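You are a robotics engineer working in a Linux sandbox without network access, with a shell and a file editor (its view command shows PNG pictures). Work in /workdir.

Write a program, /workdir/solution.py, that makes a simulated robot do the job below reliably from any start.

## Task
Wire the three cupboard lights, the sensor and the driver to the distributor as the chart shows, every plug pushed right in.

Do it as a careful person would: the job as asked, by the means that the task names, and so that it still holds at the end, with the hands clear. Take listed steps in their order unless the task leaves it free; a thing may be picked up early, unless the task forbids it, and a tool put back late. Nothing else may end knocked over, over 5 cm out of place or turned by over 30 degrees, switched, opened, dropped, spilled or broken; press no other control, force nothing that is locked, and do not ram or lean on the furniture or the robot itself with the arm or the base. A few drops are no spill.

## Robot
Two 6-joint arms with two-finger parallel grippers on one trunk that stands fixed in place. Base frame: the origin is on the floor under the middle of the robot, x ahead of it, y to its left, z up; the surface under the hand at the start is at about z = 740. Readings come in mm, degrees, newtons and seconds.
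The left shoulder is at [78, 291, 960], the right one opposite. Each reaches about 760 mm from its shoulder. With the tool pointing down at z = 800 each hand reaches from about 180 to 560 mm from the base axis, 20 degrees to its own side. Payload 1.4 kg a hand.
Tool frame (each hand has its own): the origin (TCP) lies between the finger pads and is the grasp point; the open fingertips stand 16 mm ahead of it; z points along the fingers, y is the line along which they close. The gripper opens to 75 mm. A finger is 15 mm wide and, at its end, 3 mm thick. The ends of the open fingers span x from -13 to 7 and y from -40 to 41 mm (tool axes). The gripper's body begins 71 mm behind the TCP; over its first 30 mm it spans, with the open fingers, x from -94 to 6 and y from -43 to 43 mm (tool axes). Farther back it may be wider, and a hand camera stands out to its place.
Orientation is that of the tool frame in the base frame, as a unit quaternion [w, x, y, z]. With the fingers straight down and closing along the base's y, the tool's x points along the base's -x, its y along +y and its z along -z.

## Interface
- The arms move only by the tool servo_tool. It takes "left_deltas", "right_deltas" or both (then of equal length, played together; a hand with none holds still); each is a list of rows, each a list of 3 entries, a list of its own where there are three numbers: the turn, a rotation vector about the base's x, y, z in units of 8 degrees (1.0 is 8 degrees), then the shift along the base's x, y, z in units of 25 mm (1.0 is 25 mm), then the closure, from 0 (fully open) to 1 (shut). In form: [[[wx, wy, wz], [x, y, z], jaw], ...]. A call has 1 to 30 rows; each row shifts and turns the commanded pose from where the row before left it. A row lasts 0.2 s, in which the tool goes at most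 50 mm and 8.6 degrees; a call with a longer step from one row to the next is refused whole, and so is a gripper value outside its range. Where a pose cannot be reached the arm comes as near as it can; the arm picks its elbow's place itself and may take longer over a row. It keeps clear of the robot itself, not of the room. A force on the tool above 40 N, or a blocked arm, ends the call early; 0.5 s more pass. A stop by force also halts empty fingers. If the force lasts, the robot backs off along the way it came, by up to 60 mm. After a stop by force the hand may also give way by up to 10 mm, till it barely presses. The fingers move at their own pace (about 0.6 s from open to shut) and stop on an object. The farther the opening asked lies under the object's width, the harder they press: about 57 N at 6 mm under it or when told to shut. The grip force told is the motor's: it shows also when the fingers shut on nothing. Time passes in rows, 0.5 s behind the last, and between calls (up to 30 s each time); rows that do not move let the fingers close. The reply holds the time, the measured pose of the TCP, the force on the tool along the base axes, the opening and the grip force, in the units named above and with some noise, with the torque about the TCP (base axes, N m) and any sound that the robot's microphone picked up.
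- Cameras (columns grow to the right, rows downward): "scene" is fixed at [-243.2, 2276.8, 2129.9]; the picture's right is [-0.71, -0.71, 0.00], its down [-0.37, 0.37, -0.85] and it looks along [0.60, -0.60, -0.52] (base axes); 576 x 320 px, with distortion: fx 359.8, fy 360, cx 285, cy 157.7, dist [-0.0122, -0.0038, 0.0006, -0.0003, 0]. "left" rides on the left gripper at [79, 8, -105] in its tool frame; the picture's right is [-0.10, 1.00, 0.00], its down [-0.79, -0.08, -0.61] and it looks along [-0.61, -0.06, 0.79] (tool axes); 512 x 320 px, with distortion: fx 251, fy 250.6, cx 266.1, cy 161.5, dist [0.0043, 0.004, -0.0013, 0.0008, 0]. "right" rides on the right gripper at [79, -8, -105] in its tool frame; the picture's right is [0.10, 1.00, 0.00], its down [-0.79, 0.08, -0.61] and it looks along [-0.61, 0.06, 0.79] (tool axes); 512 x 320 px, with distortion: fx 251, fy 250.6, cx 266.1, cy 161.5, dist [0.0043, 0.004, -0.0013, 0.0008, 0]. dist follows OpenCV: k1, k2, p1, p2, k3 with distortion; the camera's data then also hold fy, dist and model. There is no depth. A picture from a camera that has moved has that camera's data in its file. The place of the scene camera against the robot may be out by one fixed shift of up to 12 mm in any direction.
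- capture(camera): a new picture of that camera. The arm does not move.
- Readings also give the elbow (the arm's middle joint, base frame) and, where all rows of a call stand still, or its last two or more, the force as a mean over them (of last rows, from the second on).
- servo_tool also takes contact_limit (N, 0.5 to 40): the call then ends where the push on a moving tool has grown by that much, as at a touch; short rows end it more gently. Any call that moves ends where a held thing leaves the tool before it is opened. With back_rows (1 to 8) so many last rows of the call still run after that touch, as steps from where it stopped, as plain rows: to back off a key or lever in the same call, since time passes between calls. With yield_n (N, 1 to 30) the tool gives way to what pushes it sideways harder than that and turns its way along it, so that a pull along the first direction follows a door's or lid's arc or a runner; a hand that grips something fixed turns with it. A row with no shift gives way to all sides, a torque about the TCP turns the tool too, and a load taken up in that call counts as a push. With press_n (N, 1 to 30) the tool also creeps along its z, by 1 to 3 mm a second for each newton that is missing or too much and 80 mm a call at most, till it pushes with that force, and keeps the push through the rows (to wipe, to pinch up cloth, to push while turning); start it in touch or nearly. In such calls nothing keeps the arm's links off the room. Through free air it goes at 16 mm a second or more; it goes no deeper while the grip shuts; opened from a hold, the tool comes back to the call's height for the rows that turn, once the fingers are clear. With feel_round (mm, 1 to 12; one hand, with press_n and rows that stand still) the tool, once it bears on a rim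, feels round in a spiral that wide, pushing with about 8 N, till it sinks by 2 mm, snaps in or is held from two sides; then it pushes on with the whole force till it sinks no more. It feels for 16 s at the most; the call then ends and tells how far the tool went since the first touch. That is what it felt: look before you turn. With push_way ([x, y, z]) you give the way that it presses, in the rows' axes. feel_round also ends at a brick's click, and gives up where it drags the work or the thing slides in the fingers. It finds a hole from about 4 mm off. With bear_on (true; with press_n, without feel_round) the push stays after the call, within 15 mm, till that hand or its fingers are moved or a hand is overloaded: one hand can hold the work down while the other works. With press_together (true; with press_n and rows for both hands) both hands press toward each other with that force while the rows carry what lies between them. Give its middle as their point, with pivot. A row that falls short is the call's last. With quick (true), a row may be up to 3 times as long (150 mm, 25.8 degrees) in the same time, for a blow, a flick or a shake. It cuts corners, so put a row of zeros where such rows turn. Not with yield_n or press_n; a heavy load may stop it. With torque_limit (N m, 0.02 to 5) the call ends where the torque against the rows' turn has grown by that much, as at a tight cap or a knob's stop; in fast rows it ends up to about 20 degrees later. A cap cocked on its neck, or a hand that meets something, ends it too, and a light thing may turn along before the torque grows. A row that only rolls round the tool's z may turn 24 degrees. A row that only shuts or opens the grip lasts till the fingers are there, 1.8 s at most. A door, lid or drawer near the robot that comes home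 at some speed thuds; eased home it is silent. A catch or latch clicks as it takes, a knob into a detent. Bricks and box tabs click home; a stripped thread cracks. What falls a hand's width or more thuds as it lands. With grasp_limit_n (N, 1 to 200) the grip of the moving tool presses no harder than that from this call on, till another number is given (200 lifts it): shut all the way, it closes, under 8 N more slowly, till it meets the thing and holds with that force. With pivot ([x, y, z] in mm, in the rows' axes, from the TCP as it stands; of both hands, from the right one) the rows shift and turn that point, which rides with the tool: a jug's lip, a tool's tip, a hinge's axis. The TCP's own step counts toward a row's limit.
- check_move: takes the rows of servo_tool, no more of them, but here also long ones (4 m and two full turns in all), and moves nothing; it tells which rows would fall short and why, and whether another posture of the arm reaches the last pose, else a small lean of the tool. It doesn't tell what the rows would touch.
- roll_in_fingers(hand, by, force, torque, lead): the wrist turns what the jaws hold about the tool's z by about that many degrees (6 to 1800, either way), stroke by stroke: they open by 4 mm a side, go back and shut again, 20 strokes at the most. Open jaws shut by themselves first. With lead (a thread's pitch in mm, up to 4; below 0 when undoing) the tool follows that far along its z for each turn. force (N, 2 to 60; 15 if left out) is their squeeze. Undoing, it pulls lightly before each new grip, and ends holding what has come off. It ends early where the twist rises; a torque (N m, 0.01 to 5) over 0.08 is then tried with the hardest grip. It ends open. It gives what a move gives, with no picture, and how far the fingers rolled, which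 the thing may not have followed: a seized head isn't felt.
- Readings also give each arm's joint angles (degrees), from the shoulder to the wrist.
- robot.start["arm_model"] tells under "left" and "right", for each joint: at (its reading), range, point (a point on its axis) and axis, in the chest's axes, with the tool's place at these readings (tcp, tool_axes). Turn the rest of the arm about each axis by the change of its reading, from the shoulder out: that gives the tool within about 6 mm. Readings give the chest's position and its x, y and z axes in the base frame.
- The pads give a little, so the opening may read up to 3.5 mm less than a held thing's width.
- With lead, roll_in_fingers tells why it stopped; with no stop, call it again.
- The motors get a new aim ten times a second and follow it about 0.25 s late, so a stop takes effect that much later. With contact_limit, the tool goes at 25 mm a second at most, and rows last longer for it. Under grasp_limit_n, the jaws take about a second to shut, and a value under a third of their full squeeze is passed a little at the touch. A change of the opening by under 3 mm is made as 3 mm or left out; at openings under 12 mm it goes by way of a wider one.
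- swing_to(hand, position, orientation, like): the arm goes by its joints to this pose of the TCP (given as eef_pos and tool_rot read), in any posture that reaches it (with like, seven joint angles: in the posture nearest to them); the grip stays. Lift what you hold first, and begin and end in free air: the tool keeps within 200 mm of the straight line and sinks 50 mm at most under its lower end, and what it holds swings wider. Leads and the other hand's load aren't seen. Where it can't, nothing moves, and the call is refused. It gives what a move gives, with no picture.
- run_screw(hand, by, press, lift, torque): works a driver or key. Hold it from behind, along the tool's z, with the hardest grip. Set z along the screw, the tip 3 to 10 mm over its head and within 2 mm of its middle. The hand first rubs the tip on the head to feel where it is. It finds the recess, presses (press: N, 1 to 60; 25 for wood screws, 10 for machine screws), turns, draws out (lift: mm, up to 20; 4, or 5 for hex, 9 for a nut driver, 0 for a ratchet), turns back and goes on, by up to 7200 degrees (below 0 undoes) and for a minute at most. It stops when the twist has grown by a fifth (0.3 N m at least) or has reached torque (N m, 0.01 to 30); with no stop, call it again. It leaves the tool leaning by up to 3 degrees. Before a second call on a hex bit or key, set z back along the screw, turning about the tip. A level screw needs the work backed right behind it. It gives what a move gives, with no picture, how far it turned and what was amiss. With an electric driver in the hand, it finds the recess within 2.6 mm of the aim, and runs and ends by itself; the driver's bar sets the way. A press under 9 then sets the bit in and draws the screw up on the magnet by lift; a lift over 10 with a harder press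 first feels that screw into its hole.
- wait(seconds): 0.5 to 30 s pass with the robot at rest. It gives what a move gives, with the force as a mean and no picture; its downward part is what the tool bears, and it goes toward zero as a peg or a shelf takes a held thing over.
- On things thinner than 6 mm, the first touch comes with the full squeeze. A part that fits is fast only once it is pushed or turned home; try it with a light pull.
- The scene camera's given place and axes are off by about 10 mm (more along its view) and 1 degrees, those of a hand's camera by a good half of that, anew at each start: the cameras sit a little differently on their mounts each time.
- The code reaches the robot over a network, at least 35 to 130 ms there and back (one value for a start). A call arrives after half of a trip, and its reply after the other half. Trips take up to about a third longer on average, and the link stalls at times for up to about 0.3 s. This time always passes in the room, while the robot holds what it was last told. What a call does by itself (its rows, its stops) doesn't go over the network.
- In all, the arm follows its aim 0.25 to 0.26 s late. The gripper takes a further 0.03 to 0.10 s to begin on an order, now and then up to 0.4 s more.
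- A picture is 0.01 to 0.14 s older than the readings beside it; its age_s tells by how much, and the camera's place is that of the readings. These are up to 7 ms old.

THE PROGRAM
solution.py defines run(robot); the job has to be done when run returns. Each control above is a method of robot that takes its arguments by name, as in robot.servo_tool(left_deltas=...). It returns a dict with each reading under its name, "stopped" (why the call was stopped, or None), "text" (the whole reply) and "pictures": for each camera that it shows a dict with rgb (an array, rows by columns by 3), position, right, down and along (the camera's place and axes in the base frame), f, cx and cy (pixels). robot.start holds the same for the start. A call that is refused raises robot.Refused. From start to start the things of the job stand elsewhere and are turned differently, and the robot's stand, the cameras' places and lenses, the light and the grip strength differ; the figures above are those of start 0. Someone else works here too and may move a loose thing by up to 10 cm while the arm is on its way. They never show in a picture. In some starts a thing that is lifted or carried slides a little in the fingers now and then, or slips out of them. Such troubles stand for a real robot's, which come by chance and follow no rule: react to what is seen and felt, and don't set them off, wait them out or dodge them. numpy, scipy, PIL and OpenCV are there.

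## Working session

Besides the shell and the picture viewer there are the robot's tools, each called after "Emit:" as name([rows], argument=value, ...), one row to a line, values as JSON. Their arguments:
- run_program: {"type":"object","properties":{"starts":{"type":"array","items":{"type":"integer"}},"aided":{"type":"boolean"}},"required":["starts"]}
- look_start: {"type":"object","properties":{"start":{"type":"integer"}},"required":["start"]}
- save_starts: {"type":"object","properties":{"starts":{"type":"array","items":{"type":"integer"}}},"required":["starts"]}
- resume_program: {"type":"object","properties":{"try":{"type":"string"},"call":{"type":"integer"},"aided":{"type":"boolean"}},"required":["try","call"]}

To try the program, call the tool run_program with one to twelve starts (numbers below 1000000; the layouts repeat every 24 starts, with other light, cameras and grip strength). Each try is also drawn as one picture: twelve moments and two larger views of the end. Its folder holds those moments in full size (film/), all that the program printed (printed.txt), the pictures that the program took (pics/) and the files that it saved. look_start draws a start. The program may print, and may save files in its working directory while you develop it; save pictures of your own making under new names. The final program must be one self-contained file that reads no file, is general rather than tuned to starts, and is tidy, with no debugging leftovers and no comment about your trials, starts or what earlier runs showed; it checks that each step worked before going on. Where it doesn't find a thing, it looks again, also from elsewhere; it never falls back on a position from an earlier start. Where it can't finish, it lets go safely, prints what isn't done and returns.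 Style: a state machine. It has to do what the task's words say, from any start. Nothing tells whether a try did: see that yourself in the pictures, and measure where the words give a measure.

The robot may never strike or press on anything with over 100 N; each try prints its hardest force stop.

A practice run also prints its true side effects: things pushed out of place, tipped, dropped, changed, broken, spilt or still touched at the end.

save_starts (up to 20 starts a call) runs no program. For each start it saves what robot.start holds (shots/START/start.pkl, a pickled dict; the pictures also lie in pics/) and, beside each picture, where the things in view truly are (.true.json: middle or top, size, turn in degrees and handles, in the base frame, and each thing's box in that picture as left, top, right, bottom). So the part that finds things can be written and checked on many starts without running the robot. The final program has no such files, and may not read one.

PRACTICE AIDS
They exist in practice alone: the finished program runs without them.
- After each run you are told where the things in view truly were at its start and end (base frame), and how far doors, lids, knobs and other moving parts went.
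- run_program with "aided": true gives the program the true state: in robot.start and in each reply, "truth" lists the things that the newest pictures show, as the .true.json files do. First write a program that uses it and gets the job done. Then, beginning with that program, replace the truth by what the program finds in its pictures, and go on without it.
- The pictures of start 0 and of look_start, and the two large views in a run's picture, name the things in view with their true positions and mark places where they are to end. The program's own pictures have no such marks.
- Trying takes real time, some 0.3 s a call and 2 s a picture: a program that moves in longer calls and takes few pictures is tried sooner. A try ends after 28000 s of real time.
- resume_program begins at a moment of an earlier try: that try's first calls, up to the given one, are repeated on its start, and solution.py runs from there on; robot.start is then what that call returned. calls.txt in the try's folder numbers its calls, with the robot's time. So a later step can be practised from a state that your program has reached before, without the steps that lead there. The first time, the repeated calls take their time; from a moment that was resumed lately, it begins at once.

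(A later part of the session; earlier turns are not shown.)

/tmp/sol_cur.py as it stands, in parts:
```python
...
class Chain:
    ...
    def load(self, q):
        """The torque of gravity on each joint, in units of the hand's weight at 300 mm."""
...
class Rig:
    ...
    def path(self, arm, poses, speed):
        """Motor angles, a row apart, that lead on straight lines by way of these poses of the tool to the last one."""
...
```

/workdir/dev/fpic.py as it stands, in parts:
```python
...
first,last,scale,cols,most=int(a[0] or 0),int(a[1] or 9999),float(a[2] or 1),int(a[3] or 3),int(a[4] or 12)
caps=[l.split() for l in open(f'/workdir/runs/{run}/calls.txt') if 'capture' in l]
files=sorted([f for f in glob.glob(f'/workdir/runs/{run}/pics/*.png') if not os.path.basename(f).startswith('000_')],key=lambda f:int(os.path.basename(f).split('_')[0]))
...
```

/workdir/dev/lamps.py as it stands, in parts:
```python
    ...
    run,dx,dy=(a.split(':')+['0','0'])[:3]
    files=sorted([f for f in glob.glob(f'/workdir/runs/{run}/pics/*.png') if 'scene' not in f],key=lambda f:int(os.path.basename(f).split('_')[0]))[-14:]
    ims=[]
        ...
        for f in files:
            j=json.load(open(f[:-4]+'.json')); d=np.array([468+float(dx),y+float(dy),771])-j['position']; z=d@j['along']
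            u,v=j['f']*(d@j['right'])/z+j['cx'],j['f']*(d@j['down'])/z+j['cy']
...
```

Emit:
run_program(starts=[304,305,515,306,307,308,309,310,311,312,313,539])

```text
start 304: the program ran to its end; ended at 1296 s after 787 calls; force stops 0; side effects: none; picture: runs/060_start304/film.png
truly, at the start (base frame, mm): white lead middle [282.0, 125.0, 742.0]; white plug middle [270.0, 360.0, 746.0], turned -81.0 degrees; white plug middle [296.0, -111.0, 746.0], turned 83.0 degrees; white lead middle [472.0, 194.0, 742.0]; white plug middle [476.0, 431.0, 746.0], turned -100.0 degrees; white plug middle [468.0, -42.0, 746.0], turned 65.0 degrees; white lead middle [419.0, 74.0, 742.0]; white plug middle [373.0, 303.0, 746.0], turned -84.0 degrees; white plug middle [466.0, -156.0, 746.0], turned 79.0 degrees; black lead middle [395.0, 162.0, 744.0]; black plug middle [412.0, 314.0, 746.0], turned -48.0 degrees; black plug middle [376.0, 10.0, 746.0], turned 45.0 degrees; red lead middle [431.0, -188.0, 747.0]; red plug middle [348.0, -200.0, 746.0], turned 67.0 degrees; manifold leaflet middle [709.0, -160.0, 873.0], turned 90.0 degrees; wiring chart middle [702.0, 285.0, 872.0], turned -88.0 degrees
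truly, at the end (base frame, mm): white lead middle [348.0, -112.0, 753.0]; white plug middle [468.0, -20.0, 771.0], turned -1.0 degrees; white plug middle [467.0, -195.0, 771.0], turned -151.0 degrees; white lead middle [350.0, 174.0, 752.0]; white plug middle [468.0, 76.0, 771.0], turned 34.0 degrees; white lead middle [386.0, 161.0, 751.0]; white plug middle [468.0, 12.0, 771.0], turned 7.0 degrees; black lead middle [391.0, 126.0, 759.0]; black plug middle [471.0, 167.0, 771.0], turned 141.0 degrees; black plug middle [470.0, 108.0, 771.0], turned -139.0 degrees; red lead middle [405.0, -80.0, 757.0]; red plug middle [468.0, -52.0, 771.0], turned -108.0 degrees; blue rag middle [38.0, -629.0, 843.0], its own corners [[142.0, -509.0, 843.0], [-75.0, -523.0, 844.0], [-63.0, -742.0, 843.0], [155.0, -729.0, 844.0]], 100% lying open
Done: all nine plugs are in.

start 305: the program ran to its end; ended at 1315 s after 770 calls; force stops 0; side effects: none; picture: runs/060_start305/film.png
truly, at the start (base frame, mm): white lead middle [371.0, 158.0, 743.0]; white plug middle [426.0, 387.0, 746.0], turned -68.0 degrees; white plug middle [304.0, -68.0, 746.0], turned 18.0 degrees; white lead middle [328.0, 100.0, 742.0]; white plug middle [326.0, 336.0, 746.0], turned -102.0 degrees; white plug middle [336.0, -135.0, 746.0], turned 66.0 degrees; white lead middle [312.0, 53.0, 744.0]; white plug middle [264.0, 283.0, 746.0], turned -101.0 degrees; white plug middle [379.0, -172.0, 746.0], turned -144.0 degrees; black lead middle [446.0, 72.0, 743.0]; black plug middle [420.0, 224.0, 746.0], turned -103.0 degrees; black plug middle [468.0, -80.0, 746.0], turned 110.0 degrees; red lead middle [415.0, -199.0, 747.0]; red plug middle [318.0, -241.0, 746.0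], turned 24.0 degrees; manifold leaflet middle [709.0, -160.0, 873.0], turned 90.0 degrees
truly, at the end (base frame, mm): white lead middle [363.0, 173.0, 752.0]; white plug middle [468.0, 241.0, 771.0], turned 45.0 degrees; white plug middle [468.0, 75.0, 771.0], turned 40.0 degrees; white lead middle [374.0, 169.0, 756.0]; white plug middle [468.0, 324.0, 771.0], turned -65.0 degrees; white plug middle [468.0, 12.0, 771.0], turned 54.0 degrees; white lead middle [411.0, -47.0, 752.0]; white plug middle [468.0, -20.0, 771.0], turned 134.0 degrees; white plug middle [468.0, -195.0, 771.0], turned 90.0 degrees; black lead middle [387.0, 143.0, 760.0]; black plug middle [470.0, 167.0, 771.0], turned -142.0 degrees; black plug middle [470.0, 108.0, 771.0], turned 61.0 degrees; red lead middle [404.0, -82.0, 756.0]; red plug middle [468.0, -52.0, 772.0], turned 90.0 degrees; blue rag middle [38.0, -629.0, 843.0], its own corners [[142.0, -509.0, 843.0], [-75.0, -523.0, 844.0], [-63.0, -742.0, 843.0], [155.0, -729.0, 844.0]], 100% lying open
Done: all nine plugs are in.

start 515: the program ran to its end; ended at 2210 s after 1209 calls; force stops 0; side effects: none; picture: runs/060_start515/film.png
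truly, at the start (base frame, mm): white lead middle [486.0, -97.0, 742.0]; white plug middle [302.0, -246.0, 746.0], turned 28.0 degrees; white lead middle [571.0, -217.0, 742.0]; white plug middle [407.0, -388.0, 746.0], turned 26.0 degrees; white lead middle [495.0, -194.0, 742.0]; white plug middle [332.0, -365.0, 746.0], turned 31.0 degrees; black lead middle [559.0, -173.0, 743.0]; black plug middle [668.0, -66.0, 746.0], turned -158.0 degrees; black plug middle [447.0, -278.0, 746.0], turned 55.0 degrees; red lead middle [310.0, -446.0, 747.0]; manifold leaflet middle [530.0, -615.0, 873.0], turned 45.0 degrees
truly, at the end (base frame, mm): white lead middle [312.0, -321.0, 756.0]; white plug middle [458.0, -345.0, 771.0], turned 153.0 degrees; white plug middle [334.0, -469.0, 772.0], turned 45.0 degrees; white lead middle [520.0, -221.0, 756.0]; white plug middle [643.0, -161.0, 771.0], turned -129.0 degrees; white plug middle [526.0, -277.0, 771.0], turned -167.0 degrees; white lead middle [518.0, -151.0, 751.0]; white plug middle [702.0, -101.0, 771.0], turned 45.0 degrees; white plug middle [481.0, -322.0, 771.0], turned -81.0 degrees; black lead middle [521.0, -175.0, 759.0]; black plug middle [592.0, -214.0, 771.0], turned 123.0 degrees; black plug middle [550.0, -256.0, 771.0], turned -90.0 degrees; red lead middle [369.0, -350.0, 763.0]; red plug middle [435.0, -368.0, 772.0], turned 137.0 degrees; manifold leaflet middle [530.0, -615.0, 873.0], turned 45.0 degrees
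Could not pick up the plug: something lies under the fingers.
Could not draw the plug away from the board: something lies under the fingers.
Could not plug it in: the plug does not go home.
Could not see how the plug sits in the fingers: it hangs askew in the fingers.
Done: all nine plugs are in.

start 306: the program ran to its end; ended at 1958 s after 1208 calls; force stops 1, the hardest at 40 N; side effects: none; picture: runs/060_start306/film.png
truly, at the start (base frame, mm): white lead middle [330.0, 193.0, 743.0]; white plug middle [336.0, 428.0, 746.0], turned 180.0 degrees; white plug middle [327.0, -42.0, 746.0], turned 118.0 degrees; white lead middle [306.0, 107.0, 742.0]; white plug middle [343.0, 340.0, 746.0], turned -161.0 degrees; white plug middle [282.0, -127.0, 746.0], turned 64.0 degrees; white lead middle [429.0, 124.0, 742.0]; white plug middle [448.0, 360.0, 746.0], turned -119.0 degrees; white plug middle [411.0, -111.0, 746.0], turned 63.0 degrees; black lead middle [440.0, 107.0, 743.0]; black plug middle [450.0, 260.0, 746.0], turned 141.0 degrees; black plug middle [426.0, -47.0, 746.0], turned -113.0 degrees; red lead middle [438.0, -192.0, 747.0]; red plug middle [361.0, -211.0, 746.0], turned 52.0 degrees; wiring chart middle [725.0, 308.0, 872.0], turned -86.0 degrees
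truly, at the end (base frame, mm): white lead middle [381.0, 149.0, 760.0]; white plug middle [468.0, 12.0, 771.0], turned 17.0 degrees; white lead middle [394.0, -37.0, 771.0]; white plug middle [464.0, -19.0, 770.0], turned 28.0 degrees; white plug middle [468.0, -194.0, 771.0], turned -19.0 degrees; white lead middle [357.0, 151.0, 751.0]; white plug middle [468.0, 76.0, 771.0], turned 17.0 degrees; black lead middle [393.0, 143.0, 755.0]; black plug middle [470.0, 167.0, 771.0], turned -90.0 degrees; black plug middle [470.0, 108.0, 771.0], turned 90.0 degrees; red lead middle [405.0, -80.0, 758.0]; red plug middle [468.0, -52.0, 772.0], turned -142.0 degrees; blue rag middle [38.0, -629.0, 843.0], its own corners [[143.0, -509.0, 843.0], [-75.0, -523.0, 844.0], [-62.0, -742.0, 843.0], [155.0, -729.0, 844.0]], 100% lying open
Could not pick up the plug: something lies under the fingers.
Could not pick up the plug: something lies under the fingers.
Could not pick up the plug: something lies under the fingers.
Could not plug it in: the plug does not go home.
A cable may still hang on the left hand.
Could not pick up the plug: something lies under the fingers.
Could not pick up the plug: something lies under the fingers.
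Could not pick up the plug: something lies under the fingers.
Could not draw the plug away from the board: the fingers did not keep it.
Done: all nine plugs are in.

start 307: the program ran to its end; ended at 1142 s after 684 calls; force stops 0; side effects: none; picture: runs/060_start307/film.png
truly, at the start (base frame, mm): white lead middle [279.0, 34.0, 742.0]; white plug middle [289.0, 270.0, 746.0], turned -86.0 degrees; white plug middle [270.0, -203.0, 746.0], turned 77.0 degrees; white lead middle [327.0, 133.0, 742.0]; white plug middle [297.0, 368.0, 746.0], turned -91.0 degrees; white plug middle [357.0, -101.0, 746.0], turned 78.0 degrees; white lead middle [372.0, 131.0, 742.0]; white plug middle [335.0, 365.0, 746.0], turned -102.0 degrees; white plug middle [409.0, -102.0, 746.0], turned 82.0 degrees; black lead middle [431.0, 107.0, 743.0]; black plug middle [414.0, 260.0, 746.0], turned -106.0 degrees; black plug middle [446.0, -46.0, 746.0], turned 107.0 degrees; red lead middle [428.0, -204.0, 747.0]; red plug middle [345.0, -248.0, 746.0], turned 21.0 degrees
truly, at the end (base frame, mm): white lead middle [348.0, -105.0, 753.0]; white plug middle [468.0, -20.0, 771.0], turned 37.0 degrees; white plug middle [468.0, -195.0, 771.0], turned -178.0 degrees; white lead middle [372.0, 171.0, 752.0]; white plug middle [468.0, 12.0, 771.0], turned 57.0 degrees; white lead middle [410.0, 167.0, 752.0]; white plug middle [468.0, 76.0, 771.0], turned 128.0 degrees; black lead middle [388.0, 143.0, 758.0]; black plug middle [470.0, 167.0, 771.0], turned 44.0 degrees; black plug middle [470.0, 108.0, 771.0], turned 80.0 degrees; red lead middle [406.0, -97.0, 758.0]; red plug middle [468.0, -52.0, 771.0], turned -173.0 degrees; blue rag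 middle [38.0, -629.0, 843.0], its own corners [[142.0, -509.0, 843.0], [-75.0, -523.0, 844.0], [-63.0, -742.0, 843.0], [155.0, -729.0, 844.0]], 100% lying open
Done: all nine plugs are in.

start 308: the program ran to its end; ended at 1211 s after 742 calls; force stops 0; side effects: none; picture: runs/060_start308/film.png
truly, at the start (base frame, mm): white lead middle [331.0, 200.0, 742.0]; white plug middle [336.0, 436.0, 746.0], turned -76.0 degrees; white plug middle [332.0, -36.0, 746.0], turned 78.0 degrees; white lead middle [400.0, 99.0, 743.0]; white plug middle [349.0, 328.0, 746.0], turned -65.0 degrees; white plug middle [468.0, -125.0, 746.0], turned 47.0 degrees; white lead middle [440.0, 130.0, 742.0]; white plug middle [466.0, 363.0, 746.0], turned -109.0 degrees; white plug middle [406.0, -101.0, 746.0], turned 57.0 degrees; black lead middle [465.0, 117.0, 743.0]; black plug middle [467.0, 271.0, 746.0], turned -113.0 degrees; black plug middle [460.0, -36.0, 746.0], turned 98.0 degrees; red lead middle [414.0, -187.0, 747.0]; red plug middle [319.0, -194.0, 746.0], turned 66.0 degrees; blue rag middle [38.0, -629.0, 843.0], its own corners [[142.0, -509.0, 843.0], [-75.0, -523.0, 844.0], [-63.0, -742.0, 843.0], [155.0, -729.0, 844.0]], 100% lying open
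truly, at the end (base frame, mm): white lead middle [361.0, -70.0, 754.0]; white plug middle [468.0, -20.0, 771.0], turned 128.0 degrees; white plug middle [468.0, -195.0, 771.0], turned 179.0 degrees; white lead middle [379.0, 180.0, 751.0]; white plug middle [468.0, 12.0, 771.0], turned 122.0 degrees; white lead middle [426.0, 148.0, 754.0]; white plug middle [468.0, 76.0, 771.0], turned 158.0 degrees; black lead middle [390.0, 152.0, 756.0]; black plug middle [470.0, 167.0, 771.0], turned -178.0 degrees; black plug middle [469.0, 108.0, 771.0], turned 74.0 degrees; red lead middle [405.0, -93.0, 758.0]; red plug middle [468.0, -52.0, 772.0], turned 161.0 degrees; blue rag middle [38.0, -629.0, 843.0], its own corners [[142.0, -509.0, 843.0], [-75.0, -523.0, 844.0], [-63.0, -742.0, 843.0], [155.0, -729.0, 844.0]], 100% lying open
Done: all nine plugs are in.

start 309: the program ran to its end; ended at 1257 s after 790 calls; force stops 0; side effects: none; picture: runs/060_start309/film.png
truly, at the start (base frame, mm): white lead middle [279.0, 136.0, 742.0]; white plug middle [301.0, 371.0, 746.0], turned -89.0 degrees; white plug middle [258.0, -99.0, 746.0], turned 74.0 degrees; white lead middle [319.0, 99.0, 742.0]; white plug middle [334.0, 335.0, 746.0], turned -102.0 degrees; white plug middle [305.0, -136.0, 746.0], turned 67.0 degrees; white lead middle [380.0, 45.0, 742.0]; white plug middle [381.0, 281.0, 746.0], turned -111.0 degrees; white plug middle [378.0, -192.0, 746.0], turned 72.0 degrees; black lead middle [442.0, 25.0, 743.0]; black plug middle [414.0, 176.0, 746.0], turned -102.0 degrees; black plug middle [467.0, -126.0, 746.0], turned 111.0 degrees; red lead middle [429.0, -204.0, 747.0]; red plug middle [344.0, -252.0, 746.0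], turned 27.0 degrees; manifold leaflet middle [709.0, -160.0, 873.0], turned 90.0 degrees; wiring chart middle [748.0, 299.0, 872.0], turned -89.0 degrees
truly, at the end (base frame, mm): white lead middle [349.0, -111.0, 753.0]; white plug middle [468.0, -20.0, 771.0], turned 126.0 degrees; white plug middle [468.0, -195.0, 771.0], turned -173.0 degrees; white lead middle [372.0, 169.0, 752.0]; white plug middle [468.0, 12.0, 771.0], turned 52.0 degrees; white lead middle [429.0, 120.0, 752.0]; white plug middle [468.0, 76.0, 771.0], turned 155.0 degrees; black lead middle [392.0, 139.0, 754.0]; black plug middle [470.0, 167.0, 771.0], turned -171.0 degrees; black plug middle [470.0, 108.0, 771.0], turned 91.0 degrees; red lead middle [405.0, -89.0, 759.0]; red plug middle [468.0, -52.0, 772.0], turned 176.0 degrees; blue rag middle [38.0, -629.0, 843.0], its own corners [[142.0, -509.0, 843.0], [-75.0, -523.0, 844.0], [-63.0, -742.0, 843.0], [155.0, -729.0, 844.0]], 100% lying open
Done: all nine plugs are in.

start 310: the program ran to its end; ended at 1094 s after 676 calls; force stops 0; side effects: none; picture: runs/060_start310/film.png
truly, at the start (base frame, mm): white lead middle [263.0, 122.0, 742.0]; white plug middle [255.0, 358.0, 746.0], turned -82.0 degrees; white plug middle [273.0, -115.0, 746.0], turned 82.0 degrees; white lead middle [333.0, 88.0, 742.0]; white plug middle [354.0, 323.0, 746.0], turned -104.0 degrees; white plug middle [314.0, -148.0, 746.0], turned 66.0 degrees; white lead middle [386.0, 77.0, 742.0]; white plug middle [385.0, 314.0, 746.0], turned -111.0 degrees; white plug middle [386.0, -159.0, 746.0], turned 73.0 degrees; black lead middle [455.0, 147.0, 743.0]; black plug middle [472.0, 300.0, 746.0], turned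 -119.0 degrees; black plug middle [435.0, -5.0, 746.0], turned 94.0 degrees; red lead middle [435.0, -194.0, 747.0]; red plug middle [356.0, -220.0, 746.0], turned 50.0 degrees; manifold leaflet middle [709.0, -160.0, 873.0], turned 90.0 degrees
truly, at the end (base frame, mm): white lead middle [348.0, -104.0, 753.0]; white plug middle [468.0, -20.0, 771.0], turned 104.0 degrees; white plug middle [468.0, -195.0, 771.0], turned -162.0 degrees; white lead middle [372.0, 169.0, 752.0]; white plug middle [468.0, 325.0, 771.0], turned -26.0 degrees; white plug middle [468.0, 12.0, 771.0], turned -62.0 degrees; white lead middle [424.0, 123.0, 752.0]; white plug middle [468.0, 241.0, 771.0], turned 179.0 degrees; white plug middle [468.0, 76.0, 771.0], turned 167.0 degrees; black lead middle [387.0, 143.0, 757.0]; black plug middle [471.0, 167.0, 771.0], turned -147.0 degrees; black plug middle [470.0, 108.0, 771.0], turned -30.0 degrees; red lead middle [405.0, -84.0, 760.0]; red plug middle [468.0, -52.0, 772.0], turned -163.0 degrees; blue rag middle [38.0, -629.0, 843.0], its own corners [[142.0, -509.0, 843.0], [-75.0, -523.0, 844.0], [-63.0, -742.0, 843.0], [155.0, -729.0, 844.0]], 100% lying open
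Done: all nine plugs are in.

start 311: the program ran to its end; ended at 1384 s after 824 calls; force stops 0; side effects: none; picture: runs/060_start311/film.png
truly, at the start (base frame, mm): white lead middle [311.0, 148.0, 742.0]; white plug middle [314.0, 384.0, 746.0], turned -85.0 degrees; white plug middle [310.0, -88.0, 746.0], turned 79.0 degrees; white lead middle [449.0, 140.0, 742.0]; white plug middle [432.0, 375.0, 746.0], turned -95.0 degrees; white plug middle [466.0, -96.0, 746.0], turned 70.0 degrees; white lead middle [421.0, 58.0, 742.0]; white plug middle [389.0, 292.0, 746.0], turned -104.0 degrees; white plug middle [452.0, -176.0, 746.0], turned 89.0 degrees; black lead middle [430.0, 98.0, 744.0]; black plug middle [430.0, 251.0, 746.0], turned 176.0 degrees; black plug middle [403.0, -52.0, 746.0], turned 83.0 degrees; red lead middle [399.0, -190.0, 747.0]; red plug middle [290.0, -220.0, 746.0], turned 119.0 degrees; blue rag middle [38.0, -629.0, 843.0], its own corners [[142.0, -509.0, 843.0], [-75.0, -523.0, 844.0], [-63.0, -742.0, 843.0], [155.0, -729.0, 844.0]], 100% lying open
truly, at the end (base frame, mm): white lead middle [348.0, -105.0, 753.0]; white plug middle [468.0, -20.0, 771.0], turned 46.0 degrees; white plug middle [468.0, -195.0, 772.0], turned 179.0 degrees; white lead middle [358.0, 190.0, 750.0]; white plug middle [468.0, 76.0, 771.0], turned 30.0 degrees; white lead middle [377.0, 176.0, 756.0]; white plug middle [468.0, 12.0, 771.0], turned 94.0 degrees; black lead middle [389.0, 141.0, 758.0]; black plug middle [470.0, 167.0, 771.0], turned 154.0 degrees; black plug middle [470.0, 108.0, 771.0], turned 59.0 degrees; red lead middle [405.0, -92.0, 757.0]; red plug middle [468.0, -52.0, 771.0], turned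 166.0 degrees; blue rag middle [38.0, -629.0, 843.0], its own corners [[142.0, -509.0, 843.0], [-75.0, -523.0, 844.0], [-63.0, -742.0, 843.0], [155.0, -729.0, 844.0]], 100% lying open
Done: all nine plugs are in.

start 312: the program ran to its end; ended at 1154 s after 722 calls; force stops 0; side effects: none; picture: runs/060_start312/film.png
truly, at the start (base frame, mm): white lead middle [280.0, 91.0, 742.0]; white plug middle [305.0, 326.0, 746.0], turned -90.0 degrees; white plug middle [257.0, -144.0, 746.0], turned 74.0 degrees; white lead middle [370.0, 23.0, 742.0]; white plug middle [360.0, 259.0, 746.0], turned -43.0 degrees; white plug middle [378.0, -213.0, 746.0], turned 49.0 degrees; white lead middle [387.0, 132.0, 742.0]; white plug middle [361.0, 367.0, 746.0], turned -106.0 degrees; white plug middle [412.0, -103.0, 746.0], turned 77.0 degrees; black lead middle [470.0, 166.0, 743.0]; black plug middle [469.0, 319.0, 746.0], turned -112.0 degrees; black plug middle [469.0, 12.0, 746.0], turned 101.0 degrees; red lead middle [401.0, -192.0, 747.0]; red plug middle [294.0, -222.0, 746.0], turned -170.0 degrees; manifold leaflet middle [709.0, -160.0, 873.0], turned 90.0 degrees
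truly, at the end (base frame, mm): white lead middle [348.0, -105.0, 753.0]; white plug middle [468.0, -20.0, 771.0], turned 146.0 degrees; white plug middle [468.0, -195.0, 771.0], turned -115.0 degrees; white lead middle [414.0, 166.0, 754.0]; white plug middle [468.0, 12.0, 771.0], turned -152.0 degrees; white lead middle [411.0, 156.0, 751.0]; white plug middle [468.0, 76.0, 771.0], turned -177.0 degrees; black lead middle [388.0, 148.0, 757.0]; black plug middle [470.0, 167.0, 771.0], turned 155.0 degrees; black plug middle [470.0, 108.0, 771.0], turned -19.0 degrees; red lead middle [406.0, -95.0, 757.0]; red plug middle [468.0, -52.0, 771.0], turned 162.0 degrees; blue rag middle [38.0, -629.0, 843.0], its own corners [[142.0, -509.0, 843.0], [-75.0, -523.0, 844.0], [-63.0, -742.0, 843.0], [155.0, -729.0, 844.0]], 100% lying open
Done: all nine plugs are in.

start 313: the program ran to its end; ended at 1192 s after 738 calls; force stops 0; side effects: none; picture: runs/060_start313/film.png
truly, at the start (base frame, mm): white lead middle [304.0, 142.0, 742.0]; white plug middle [313.0, 377.0, 746.0], turned -88.0 degrees; white plug middle [304.0, -93.0, 746.0], turned 80.0 degrees; white lead middle [297.0, 76.0, 743.0]; white plug middle [355.0, 299.0, 746.0], turned -122.0 degrees; white plug middle [266.0, -149.0, 746.0], turned 58.0 degrees; white lead middle [411.0, 117.0, 742.0]; white plug middle [441.0, 352.0, 746.0], turned -110.0 degrees; white plug middle [379.0, -117.0, 746.0], turned 61.0 degrees; black lead middle [419.0, 73.0, 744.0]; black plug middle [402.0, 224.0, 746.0], turned -88.0 degrees; black plug middle [424.0, -79.0, 746.0], turned 136.0 degrees; red lead middle [410.0, -192.0, 747.0]; red plug middle [305.0, -226.0, 746.0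], turned 56.0 degrees
truly, at the end (base frame, mm): white lead middle [373.0, 166.0, 752.0]; white plug middle [468.0, 12.0, 771.0], turned 137.0 degrees; white lead middle [348.0, -105.0, 753.0]; white plug middle [468.0, -20.0, 771.0], turned -58.0 degrees; white plug middle [468.0, -195.0, 772.0], turned 177.0 degrees; white lead middle [438.0, 188.0, 751.0]; white plug middle [468.0, 76.0, 771.0], turned 132.0 degrees; black lead middle [389.0, 142.0, 760.0]; black plug middle [470.0, 167.0, 771.0], turned -9.0 degrees; black plug middle [470.0, 108.0, 771.0], turned 7.0 degrees; red lead middle [404.0, -84.0, 758.0]; red plug middle [468.0, -52.0, 772.0], turned -176.0 degrees; blue rag middle [38.0, -629.0, 843.0], its own corners [[142.0, -509.0, 843.0], [-75.0, -523.0, 844.0], [-63.0, -742.0, 843.0], [155.0, -729.0, 844.0]], 100% lying open
Done: all nine plugs are in.

start 539: the program ran to its end; ended at 2037 s after 1116 calls; force stops 0; side effects: none; picture: runs/060_start539/film.png
truly, at the start (base frame, mm): white lead middle [486.0, -97.0, 742.0]; white plug middle [302.0, -246.0, 746.0], turned 28.0 degrees; white lead middle [571.0, -217.0, 742.0]; white plug middle [407.0, -388.0, 746.0], turned 26.0 degrees; white lead middle [495.0, -194.0, 742.0]; white plug middle [658.0, -23.0, 746.0], turned -153.0 degrees; white plug middle [332.0, -365.0, 746.0], turned 31.0 degrees; black lead middle [559.0, -173.0, 743.0]; black plug middle [668.0, -66.0, 746.0], turned -158.0 degrees; black plug middle [447.0, -278.0, 746.0], turned 55.0 degrees; red lead middle [310.0, -446.0, 747.0]; manifold leaflet middle [530.0, -615.0, 873.0], turned 45.0 degrees
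truly, at the end (base frame, mm): white lead middle [312.0, -321.0, 756.0]; white plug middle [458.0, -345.0, 771.0], turned 58.0 degrees; white plug middle [335.0, -469.0, 772.0], turned 45.0 degrees; white lead middle [526.0, -221.0, 762.0]; white plug middle [642.0, -160.0, 771.0], turned -134.0 degrees; white plug middle [526.0, -277.0, 771.0], turned -143.0 degrees; white lead middle [521.0, -153.0, 751.0]; white plug middle [702.0, -101.0, 771.0], turned 45.0 degrees; white plug middle [481.0, -322.0, 771.0], turned -58.0 degrees; black lead middle [512.0, -182.0, 761.0]; black plug middle [592.0, -214.0, 771.0], turned 61.0 degrees; black plug middle [548.0, -254.0, 771.0], turned -86.0 degrees; red lead middle [370.0, -347.0, 759.0]; red plug middle [436.0, -368.0, 771.0], turned 116.0 degrees; manifold leaflet middle [530.0, -615.0, 873.0], turned 45.0 degrees
Could not look closely at the plug: the black plug is not where it was.
Not done: these plugs are not right in: black.
```

```bash
cd /workdir
python3 dev/fpic.py 060_start306 468 -20 0 9999 0.62 4 16
```

```text
234 ['9', '11', '18', '20', '22', '25', '28', '31', '34', '38', '46', '51', '53', '55', '57', '59', '67', '79', '82', '84', '86', '88', '91', '105', '107', '109', '111', '113', '121', '124', '126', '128', '130', '133', '144', '146', '154', '157', '159', '161', '163', '175', '177', '179', '211', '214', '216', '218', '220', '223', '231', '233', '235', '261', '264', '266', '268', '270', '281', '283', '285', '305', '307', '309', '317', '320', '322', '324', '326', '343', '345', '347', '349', '351', '353', '356', '377', '379', '381', '399', '401', '403', '405', '407', '409', '411', '414', '440', '442', '444', '452', '455', '457', '459', '461', '481', '483', '485', '488', '490', '510', '513', '515',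 '541', '543', '546', '548', '587', '589', '592', '594', '605', '631', '633', '635', '645', '647', '650', '652', '700', '702', '705', '707', '710', '722', '724', '726', '729', '749', '751', '753', '756', '779', '781', '783', '785', '787', '790', '792', '800', '803', '805', '807', '809', '823', '825', '827', '829', '831', '833', '835', '837', '839', '841', '843', '845', '847', '849', '851', '853', '855', '857', '859', '861', '863', '865', '867', '869', '878', '881', '883', '885', '887', '890', '899', '901', '903', '928', '931', '933', '935', '937', '950', '952', '954', '978', '981', '983', '985', '987', '990', '998', '1000', '1004', '1006', '1008', '1011', '1019', '1030', '1032', '1042', '1044', '1047', '1049', '1052', '1060', '1062', '1068', '1070', '1073', '1081', '1104', '1107', '1109', '1111', '1113', '1127', '1129', '1131', '1133', '1135', '1137', '1140', '1150', '1160', '1162', '1164', '1194', '1196', '1198', '1200', '1203', '1205', '1207']
```

View /workdir/view/a.png

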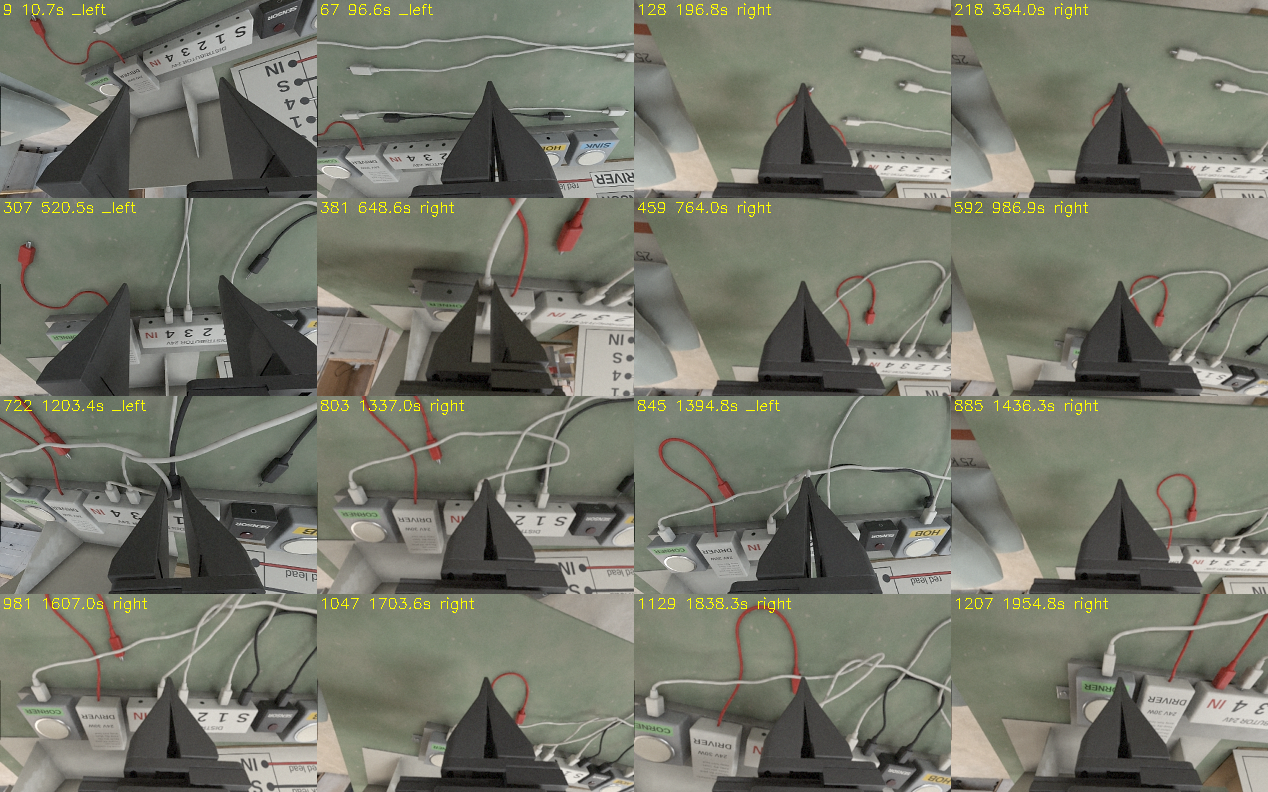

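```bash
cd /workdir; cat > dev/zoom.py <<'EOF'
"""zoom.py RUN x y z half scale cols call|a-b ...: crops round a point in the pictures of any try"""
import sys,glob,json,cv2,numpy as np,os
run=sys.argv[1]; P=np.array([float(v) for v in sys.argv[2:5]]); half,scale,cols=int(sys.argv[5]),float(sys.argv[6]),int(sys.argv[7])
want=set()
for a in sys.argv[8:]:
    a=[int(v) for v in a.split('-')]; want|=set(range(a[0],a[-1]+1))
caps=[l.split() for l in open(f'/workdir/runs/{run}/calls.txt') if 'capture' in l]
files=sorted([f for f in glob.glob(f'/workdir/runs/{run}/pics/*.png') if not os.path.basename(f).startswith('000_')],key=lambda f:int(os.path.basename(f).split('_')[0]))
ims=[]
for c,f in zip(caps,files):
    if int(c[0]) not in want: continue
    j=json.load(open(f[:-4]+'.json')); d=P-j['position']; z=d@j['along']
    u,v=int(j['f']*(d@j['right'])/z+j['cx']),int(j['f']*(d@j['down'])/z+j['cy'])
    im=cv2.imread(f); im=np.uint8(255*(im/255.)**0.75)
    if half:
        if not(z>0 and 0<u<512 and 0<v<320): continue
        im=cv2.copyMakeBorder(im,300,300,300,300,0)[v+300-half:v+300+half,u+300-half:u+300+half]
    im=cv2.resize(im,None,fx=scale,fy=scale,interpolation=cv2.INTER_CUBIC)
    cv2.putText(im,c[0],(2,14),0,0.5,(0,255,255),1); ims.append(im)
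while len(ims)%cols: ims.append(0*ims[0])
cv2.imwrite('/workdir/view/a.png',np.vstack([np.hstack(ims[k:k+cols]) for k in range(0,len(ims),cols)]))
EOF
python3 dev/zoom.py 060_start306 468 -20 771 55 2.3 5 592 707 790 803 881 931 981 1008 1047 1107 1129 1194-1207
```

```text
(no output)
```

View /workdir/view/a.png

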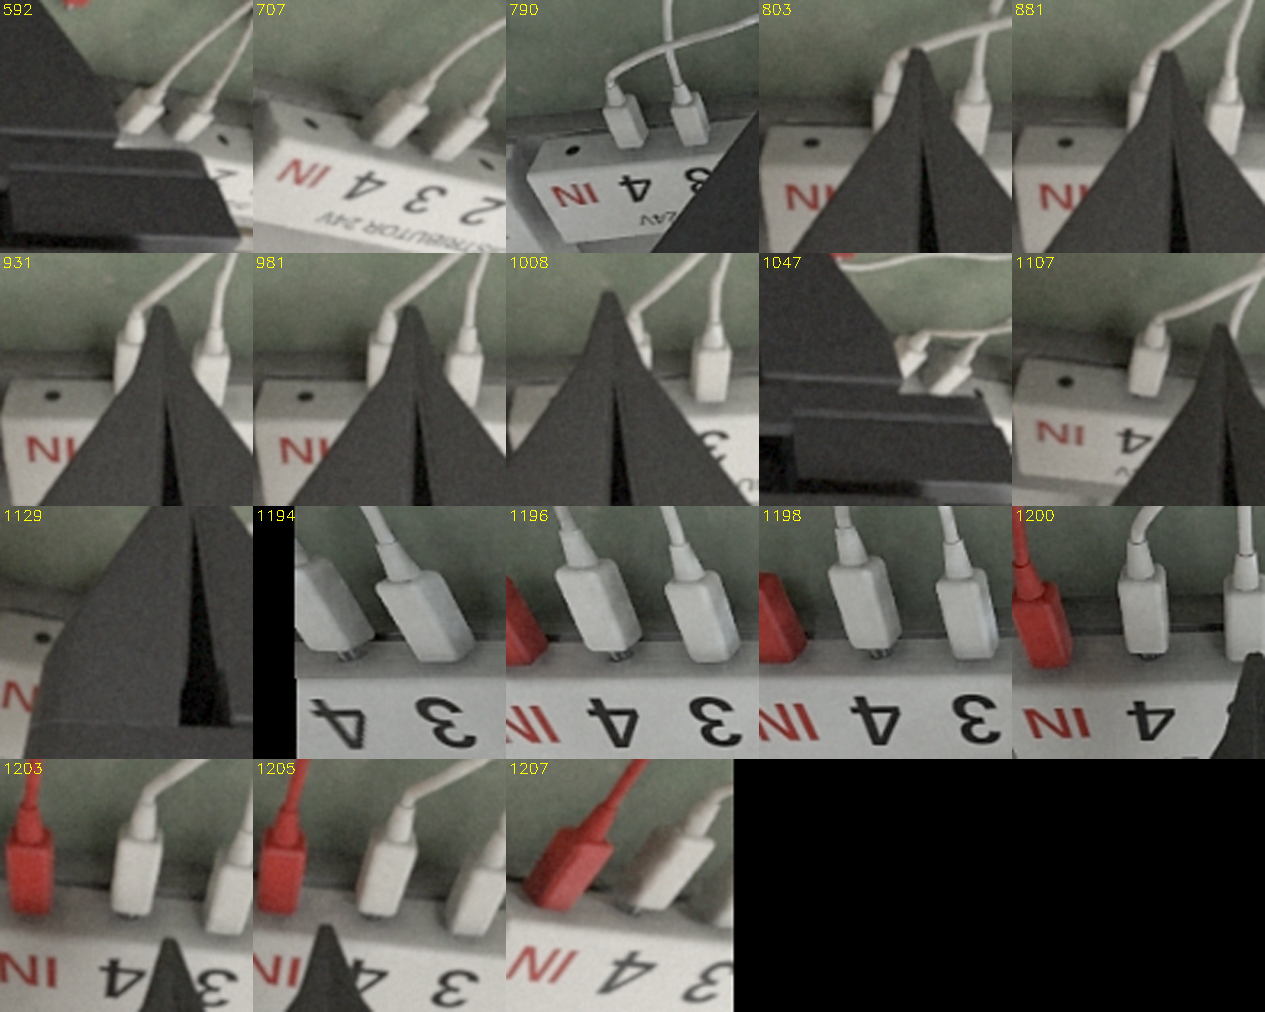

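```bash
cd /workdir; cat src/i_outlines.py; sed -n 1,200p src/j_wiring.py
```

```text
# ----------------------------------------------------------------------------------------------------------------
# Outlines against the table tell how a plug sits in the fingers or in its socket, and whether the fingers are free
# ----------------------------------------------------------------------------------------------------------------


def paint_of(view, board, colour):
    return np.ascontiguousarray(paints(view, board)[..., COLOURS.index(colour)])


def shade_of(view, board, colour):
    """Like the plug's paint, but a white plug also shows where the fingers' shadow falls on it."""
    paint = paint_of(view, board, colour)
    return np.maximum(paint, greyness(relief_of(view, board)[0])) if colour == WHITE else paint


def sit_in_hand(views, board, grip, colour):
    """The held plug's pitch and shift against the grip, from views in which only the background differs.

    The camera looks along the plug from behind and above. It sees the plug's outline, and a bright ridge on its rear
    top edge. Points in the plug's upright plane are complex numbers. In doubt it sits as it lay: level.
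    """
    view, paint = views[0], np.min([shade_of(each, board, colour) for each in views], 0)
    light = np.log(np.mean([each.rgb for each in views], (0, 3), np.float32) + 10.0)
    axes = view.tool @ grip.tool.T
    plug = Plug(colour, view.tcp - axes @ grip.tcp, axes)
    eye = complex(*((view.eye - plug.centre) @ axes)[::2])
    lefts = np.arange(-4.5, 4.6, 1.0)
    height = np.full(len(lefts), HALF_WIDTH) if view.gap < 15.0 else math.sqrt(2.0) * HALF_WIDTH - np.abs(lefts)
    pitch, along, slip = np.mgrid[-40.0:30.1, -7.0:7.1:0.5, -2.0:2.1].reshape(3, -1)
    rise = np.maximum(-0.25 * pitch, 0.12 * pitch) + slip * (0.35 + 0.06 * np.abs(pitch)) + height.max() - HALF_WIDTH
    roundings = ((-1, 1, 0.0), (1, 1, 0.0 if colour == WHITE else 0.35), (-1, -1, 1.2), (1, -1, 1.2))
    corners = np.array([ahead * (HALF_LENGTH - inset) + 1j * up * (height - inset) for ahead, up, inset in roundings])
    rays = corners * np.exp(1j * np.radians(pitch))[:, None, None] + (along + 1j * rise)[:, None, None] - eye

    def shade(image, edge, above):
        point = eye + edge * (1.0 + 1j * above / np.abs(edge))
        return lookup(image, *view.project(plug.place(point.real, lefts, point.imag)))

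    def steps(way):
        """The fall of the paint across the upper (1) or the lower (-1) outline, for each pose and each column."""
        edge = np.take_along_axis(rays, (way * np.angle(-rays / eye)).argmax(1)[:, None], 1)[:, 0]
        return shade(paint, edge, -way) - shade(paint, edge, way)

    over, crest, under = [shade(light, rays[:, 0], above).mean(1) for above in (1.85, -0.15, -2.15)]
    ridge = (np.minimum(crest - over, 0.3) + np.minimum(crest - under, 0.3)) / 0.6
    ridge_shows = np.clip(np.angle(rays[:, 1] / rays[:, 0]).mean(1) * abs(eye) / 3.0 - 1.0, 0.0, 1.0)
    outline = steps(1).mean(1) + 0.8 * np.sort(steps(-1), 1)[:, -3:].mean(1)
    fit = outline + 0.7 * ridge_shows * np.maximum(ridge - 0.3, 0.0)
    oddity = 0.2 * (1.0 - np.exp(-(pitch / 1.5) ** 2)) + 0.003 * np.abs(pitch) + 0.02 * slip ** 2 + 0.005 * along ** 2
    best = (fit - oddity).argmax()
    note("in hand", pitch[best], rise[best].round(2), along[best], fit[best].round(2), view.gap, "|", *grip.tcp, *grip.tool.ravel())  #DBG
    return pitch[best], vec(along[best], 0.0, rise[best])


def sit_in_socket(view, board, colour, socket):
    """How far a plug stands out of its socket by the place of its rear and tail; infinite if it is not there."""
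    grid = board.plan(-8.0, socket + 18.0, SOCKET_HEIGHT - 0.5 * HALF_WIDTH, (96, 73), 0.5)
    paint, seen = view.sample(grid.points(), paint_of(view, board, colour))
    behind, aside = np.meshgrid(np.arange(-8.0, 12.0, 0.5), np.arange(-10.0, 10.1, 0.5), indexing="ij")
    shape = np.abs(aside) < np.interp(behind, (-0.1, 0.1, TAIL, TAIL + 0.1), (HALF_WIDTH, 4.0, 2.7, CABLE_RADIUS))
    fits = cv2.matchTemplate(paint * seen, blur(shape.astype(np.float32), 1.5), cv2.TM_CCOEFF_NORMED).max(1)
    note("in socket", colour, socket, 16.0 + 0.5 * fits.argmax() - 2 * HALF_LENGTH, fits.max().round(2))  #DBG
    return 16.0 + 0.5 * fits.argmax() - 2 * HALF_LENGTH if fits.max() > 0.6 else math.inf


def stirred(before, after):
    """How many pixels beyond the fingertips differ between two views from the same pose."""
    one, other = blur(before.log, 1.2), blur(after.log, 1.2)
    (u, v), (rows, columns) = after.project(after.tcp + after.tool @ FINGERTIP), np.indices(one.shape[:2])
    near = (np.hypot(columns - u, rows - v) < 110.0) & (rows < v - 8.0) & shrink(before.open_mask(), 4)
    other += np.median((one - other)[near], 0)
    apart = np.maximum(one - cv2.dilate(other, disc(2)), cv2.erode(other, disc(2)) - one)
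    return np.sum(apart.max(2)[near] > 0.16)
# ----------------------------------------------------------------------------------------------------------------
# The wiring: which plugs belong to one lead, and which socket each of them is to go to
# ----------------------------------------------------------------------------------------------------------------

LEAST_FIT = {WHITE: 0.8, BLACK: 0.55, RED: 0.95}
WORST_MISFIT = 50.0  # a cable that fits worse than this has not been traced
CERTAIN = 120.0  # the most that can speak against a pairing of the white plugs
# One piece of the work: an end, the socket that it goes to, and the same for its lead's other end (None at the driver).
Step = collections.namedtuple("Step", "end socket other other_socket")


class End:
    """One end of a lead: its plug as last seen, or the socket that it sits in."""

    def __init__(self, colour):
        self.colour, self.plug, self.socket, self.step = colour, None, None, None
        self.in_sight = self.snapped = False
        self.handled = self.balks = self.misses = self.reseats = 0
        self.failures, self.failed_at = [], None

    def mistrust(self, grip):
        """Counts a grip as a failure until the plug is lifted or seen to have left its place."""
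        self.failures.append(grip)
        self.failed_at = self.plug.centre

    def doubt(self, plug):
        """A cost for taking a plug to be this end's, by how far it would have moved and turned."""
        if not self.plug or not plug:
            return 0.0
        turned = min(abs(wrap(self.plug.heading - plug.heading)), 60.0)
        return 14.0 * math.log(math.hypot(norm(self.plug.centre - plug.centre), 0.5 * turned, 3.0))

    def see(self, plug):
        """Takes a new sighting of the plug, weighing its direction against the one that was known."""
        if self.plug and norm(self.plug.centre - plug.centre) < 30.0:
            plug.surety += 0.6 * self.plug.surety * (plug.axes[:, 0] @ self.plug.axes[:, 0])
        if self.failures and norm(self.failed_at - plug.centre) > 30.0:
            self.failures = self.failures[-1:]
        self.plug, self.in_sight = plug if plug.surety >= 0 else plug.reversed(), True


def pairings(items):
    """All ways to split the items into pairs."""
    if not items:
        yield frozenset()
    for k in range(1, len(items)):
        for rest in pairings(items[1:k] + items[k + 1:]):
            yield rest | {frozenset((items[0], items[k]))}


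class Wiring:
    """What is known of the five leads, with a cost for each way in which the white ends may belong together."""

    def __init__(self, board, chart):
        self.board = board
        self.circuits = sorted(((TERMINALS[chart[lamp]], lamp) for lamp in LAMPS), reverse=True)
        self.ends = [End(colour) for colour in [WHITE] * 6 + [BLACK] * 2 + [RED]]
        self.costs = dict.fromkeys(pairings(self.ends[:6]), 0.0)

    def loose(self, colour=None):
        return [end for end in self.ends if end.socket is None and colour in (None, end.colour)]

    def seated(self):
        return [end for end in self.ends if end.socket is not None]

    def unseat(self, end):
        print(f"A {end.colour} plug has come out of its socket.")
        note("OUT", end.socket)  #DBG
        end.plug, end.socket = Plug(end.colour, self.board.place(-60.0, end.socket, TABLE), np.eye(3)), None
        end.snapped, end.reseats = False, 0

    def may_be_seated(self, plug):
        """Whether what looks like a plug on the table is where a seated one of its colour shows from above."""
        ahead, left = self.board.local(plug.centre)[:2]
        sockets = [end.socket for end in self.seated() if end.colour == plug.colour]
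        return ahead > -28.0 and any(abs(left - socket) < 30.0 for socket in sockets)

    def update(self, scan, is_empty):
        """Recognises the loose plugs in a new scan and follows the white cables.

        One plug too many on the table may have been pulled out: is_empty looks at the socket that an end was put in.
        """
        for colour in COLOURS:
            found = [plug for plug in scan.plugs(colour)
                     if plug.fit > LEAST_FIT[colour] * (1.0 + 0.6 * self.may_be_seated(plug))]
            for end in self.seated():
                if end.colour == colour and len(found) > len(self.loose(colour)):
                    if scan.tail(seat(self.board, colour, end.socket)) < 0.0 and is_empty(end):
                        self.unseat(end)
            note("scan", colour, len(self.loose(colour)), [(self.board.local(p.centre)[:2].round().tolist(), round(p.heading), round(float(p.fit), 1), round(float(p.surety), 1)) for p in found[:len(self.loose(colour)) + 1]])  #DBG
            self.recognise(self.loose(colour), found)
        self.follow(scan)

    def recognise(self, ends, plugs):
        """Gives the ends the plugs that have moved least, and allows that two of them may have been mixed up."""
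        plugs = (plugs + [None] * len(ends))[:len(ends)]
        doubts = np.reshape([end.doubt(plug) for end in ends for plug in plugs], (len(ends), len(ends)))
        given = dict(zip(ends, [plugs[k] for k in optimize.linear_sum_assignment(doubts)[1]]))
        for one, other in itertools.combinations(ends, 2):
            swap = {one: other, other: one}
            toll = sum(end.doubt(given[swap[end]]) - end.doubt(given[end]) for end in swap)
            for pairing, cost in list(self.costs.items()):
                mixed = frozenset(frozenset(swap.get(end, end) for end in lead) for lead in pairing)
                self.costs[mixed] = min(self.costs[mixed], cost + toll)
        for end, plug in given.items():
            end.in_sight = False
            if plug:
                end.see(plug)

    def follow(self, scan):
        """Weighs the pairings by how well white cables can be traced for them; small differences count little."""
        plugs = {end: end.plug if end.socket is None else seat(self.board, WHITE, end.socket)
                 for end in self.ends[:6] if end.in_sight or end.socket is not None}
        misfits = dict(zip(map(frozenset, itertools.combinations(plugs, 2)), scan.misfits(plugs.values())))
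        sums = vec([sum(min(misfits.get(lead, math.inf), WORST_MISFIT) for lead in pairing) for pairing in self.costs])
        excess = sums - sums.min()
        costs = vec(*self.costs.values()) + excess ** 2 / (excess + 20.0)
        self.costs = dict(zip(self.costs, np.minimum(costs - costs.min(), CERTAIN)))
        note("traced", [(*[self.where(e).round().astype(int).tolist() for e in sorted(lead, key=lambda e: self.where(e)[1])], round(c)) for lead, c in misfits.items() if c < 60], "best", [sorted(self.where(e).round().astype(int).tolist() for e in lead) for lead in min(self.costs, key=self.costs.get)], np.sort(costs - costs.min())[1:3].round())  #DBG

    def where(self, end):
        """Where an end is, as (ahead, left)."""
        if end.socket is not None:
            return vec(0.0, end.socket)
        return self.board.local(end.plug.centre)[:2] if end.plug else vec(TABLE_FRONT, 0.0)

    def share_out(self, leads, circuits):
        """Gives each circuit a lead, as a step for each of its ends; empty if the seated ends do not allow it.

        The leads that lie nearer to the board get the earlier circuits, so that none ends under those wired before it.
        """
        options, ways_round = [], itertools.product((1, -1), repeat=len(leads))
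        for order, flips in itertools.product(itertools.permutations(leads), ways_round):
            shares = [[Step(lead[::flip][k], circuit[k], lead[::flip][1 - k], circuit[1 - k]) for k in (0, 1)]
                      for lead, flip, circuit in zip(order, flips, circuits)]
            if all(step.end.socket in (None, step.socket) for share in shares for step in share):
                cost = sum(rank * self.where(step.end)[0] + (self.where(step.end)[1] - step.socket) ** 2 / 5000.0
                           for rank, share in enumerate(shares) for step in share)
                options.append((cost, shares))
        return min(options, key=lambda option: option[0], default=(math.inf, []))[1]

    def options(self):
        """The pairings that the seated ends allow, the likeliest first, each as its cost and the lights' steps."""
        options = [(cost, self.share_out([list(lead) for lead in pairing], self.circuits))
                   for pairing, cost in self.costs.items()]
        return sorted((option for option in options if option[1]), key=lambda option: option[0])

    def steps(self):
        """The steps that are left, in their order, and by how much the white plugs' pairing beats the next best.

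        The lights' terminals go first, from the left, and then the lights, from the right: so no lead has to be
        carried over one that lies on it. The sensor follows, and the driver is last.
        """
        (cost, lights), (next_cost, _), *_ = *self.options(), (math.inf, [])
        terminals, lamps = zip(*lights)
        steps = [*terminals, *sorted(lamps, key=lambda step: step.socket),
                 *self.share_out([self.ends[6:8]], [(TERMINALS["S"], SENSOR)])[0],
                 Step(self.ends[8], TERMINALS["IN"], None, DRIVER)]
        return [step for step in steps if step.end.socket is None], next_cost - cost

    def is_in_the_way(self, step, first):
        """Whether a step's plug would be covered or shut out from its socket by the cable of the first step."""
        ahead, left = self.where(step.end)
        if step.end in (first.end, first.other):
            return False
        if step.end.colour == WHITE:
            return ahead > ARCH and abs(left - first.socket) < 40.0
        enclosed = (step.socket - first.socket) * (step.socket - first.other_socket) < 0
        return enclosed and (left - first.socket) * np.sign(step.socket - first.socket) < 35.0
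```

```bash
cd /workdir; cat runs/05[348]_start*/log.txt | grep "in socket" | awk '{print $5,$6,$7,$8}' | python3 -c "
import sys,collections,numpy as np
d=collections.defaultdict(list)
for l in sys.stdin:
    c,s,o,f=l.split()
    if float(f)>0.6: d[c,float(s)].append(float(o))
for k in sorted(d): v=np.array(d[k]); print(k,len(v),'med',np.median(v),'sd',v.std().round(2),np.percentile(v,[0,5,95,100]))
"; python3 dev/zoom.py 060_start539 550 -256 771 55 2.3 5 900-1116; cat runs/060_start539/printed.txt
```

```text
('black', 80.0) 35 med -0.5 sd 0.69 [-2.   -1.15  0.8   1.5 ]
('black', 139.0) 35 med -0.5 sd 2.28 [-10.    -4.4    0.15   1.5 ]
('red', -80.0) 34 med 0.0 sd 1.05 [-3.5   -2.025  1.     1.5  ]
('white', -223.0) 34 med 0.0 sd 0.72 [-2.    -1.175  1.     1.   ]
('white', -48.0) 35 med 0.0 sd 1.06 [-4.5 -1.8  1.   1.5]
('white', -16.0) 34 med 0.0 sd 0.72 [-1. -1.  1.  2.]
('white', 48.0) 38 med 1.0 sd 2.81 [-4.  -1.   6.1 13.5]
('white', 213.0) 35 med -0.5 sd 2.32 [-10.    -4.05   0.65   1.  ]
('white', 297.0) 35 med -1.0 sd 1.22 [-2.5 -2.   0.3  5. ]
Could not look closely at the plug: the black plug is not where it was.
Not done: these plugs are not right in: black.
```

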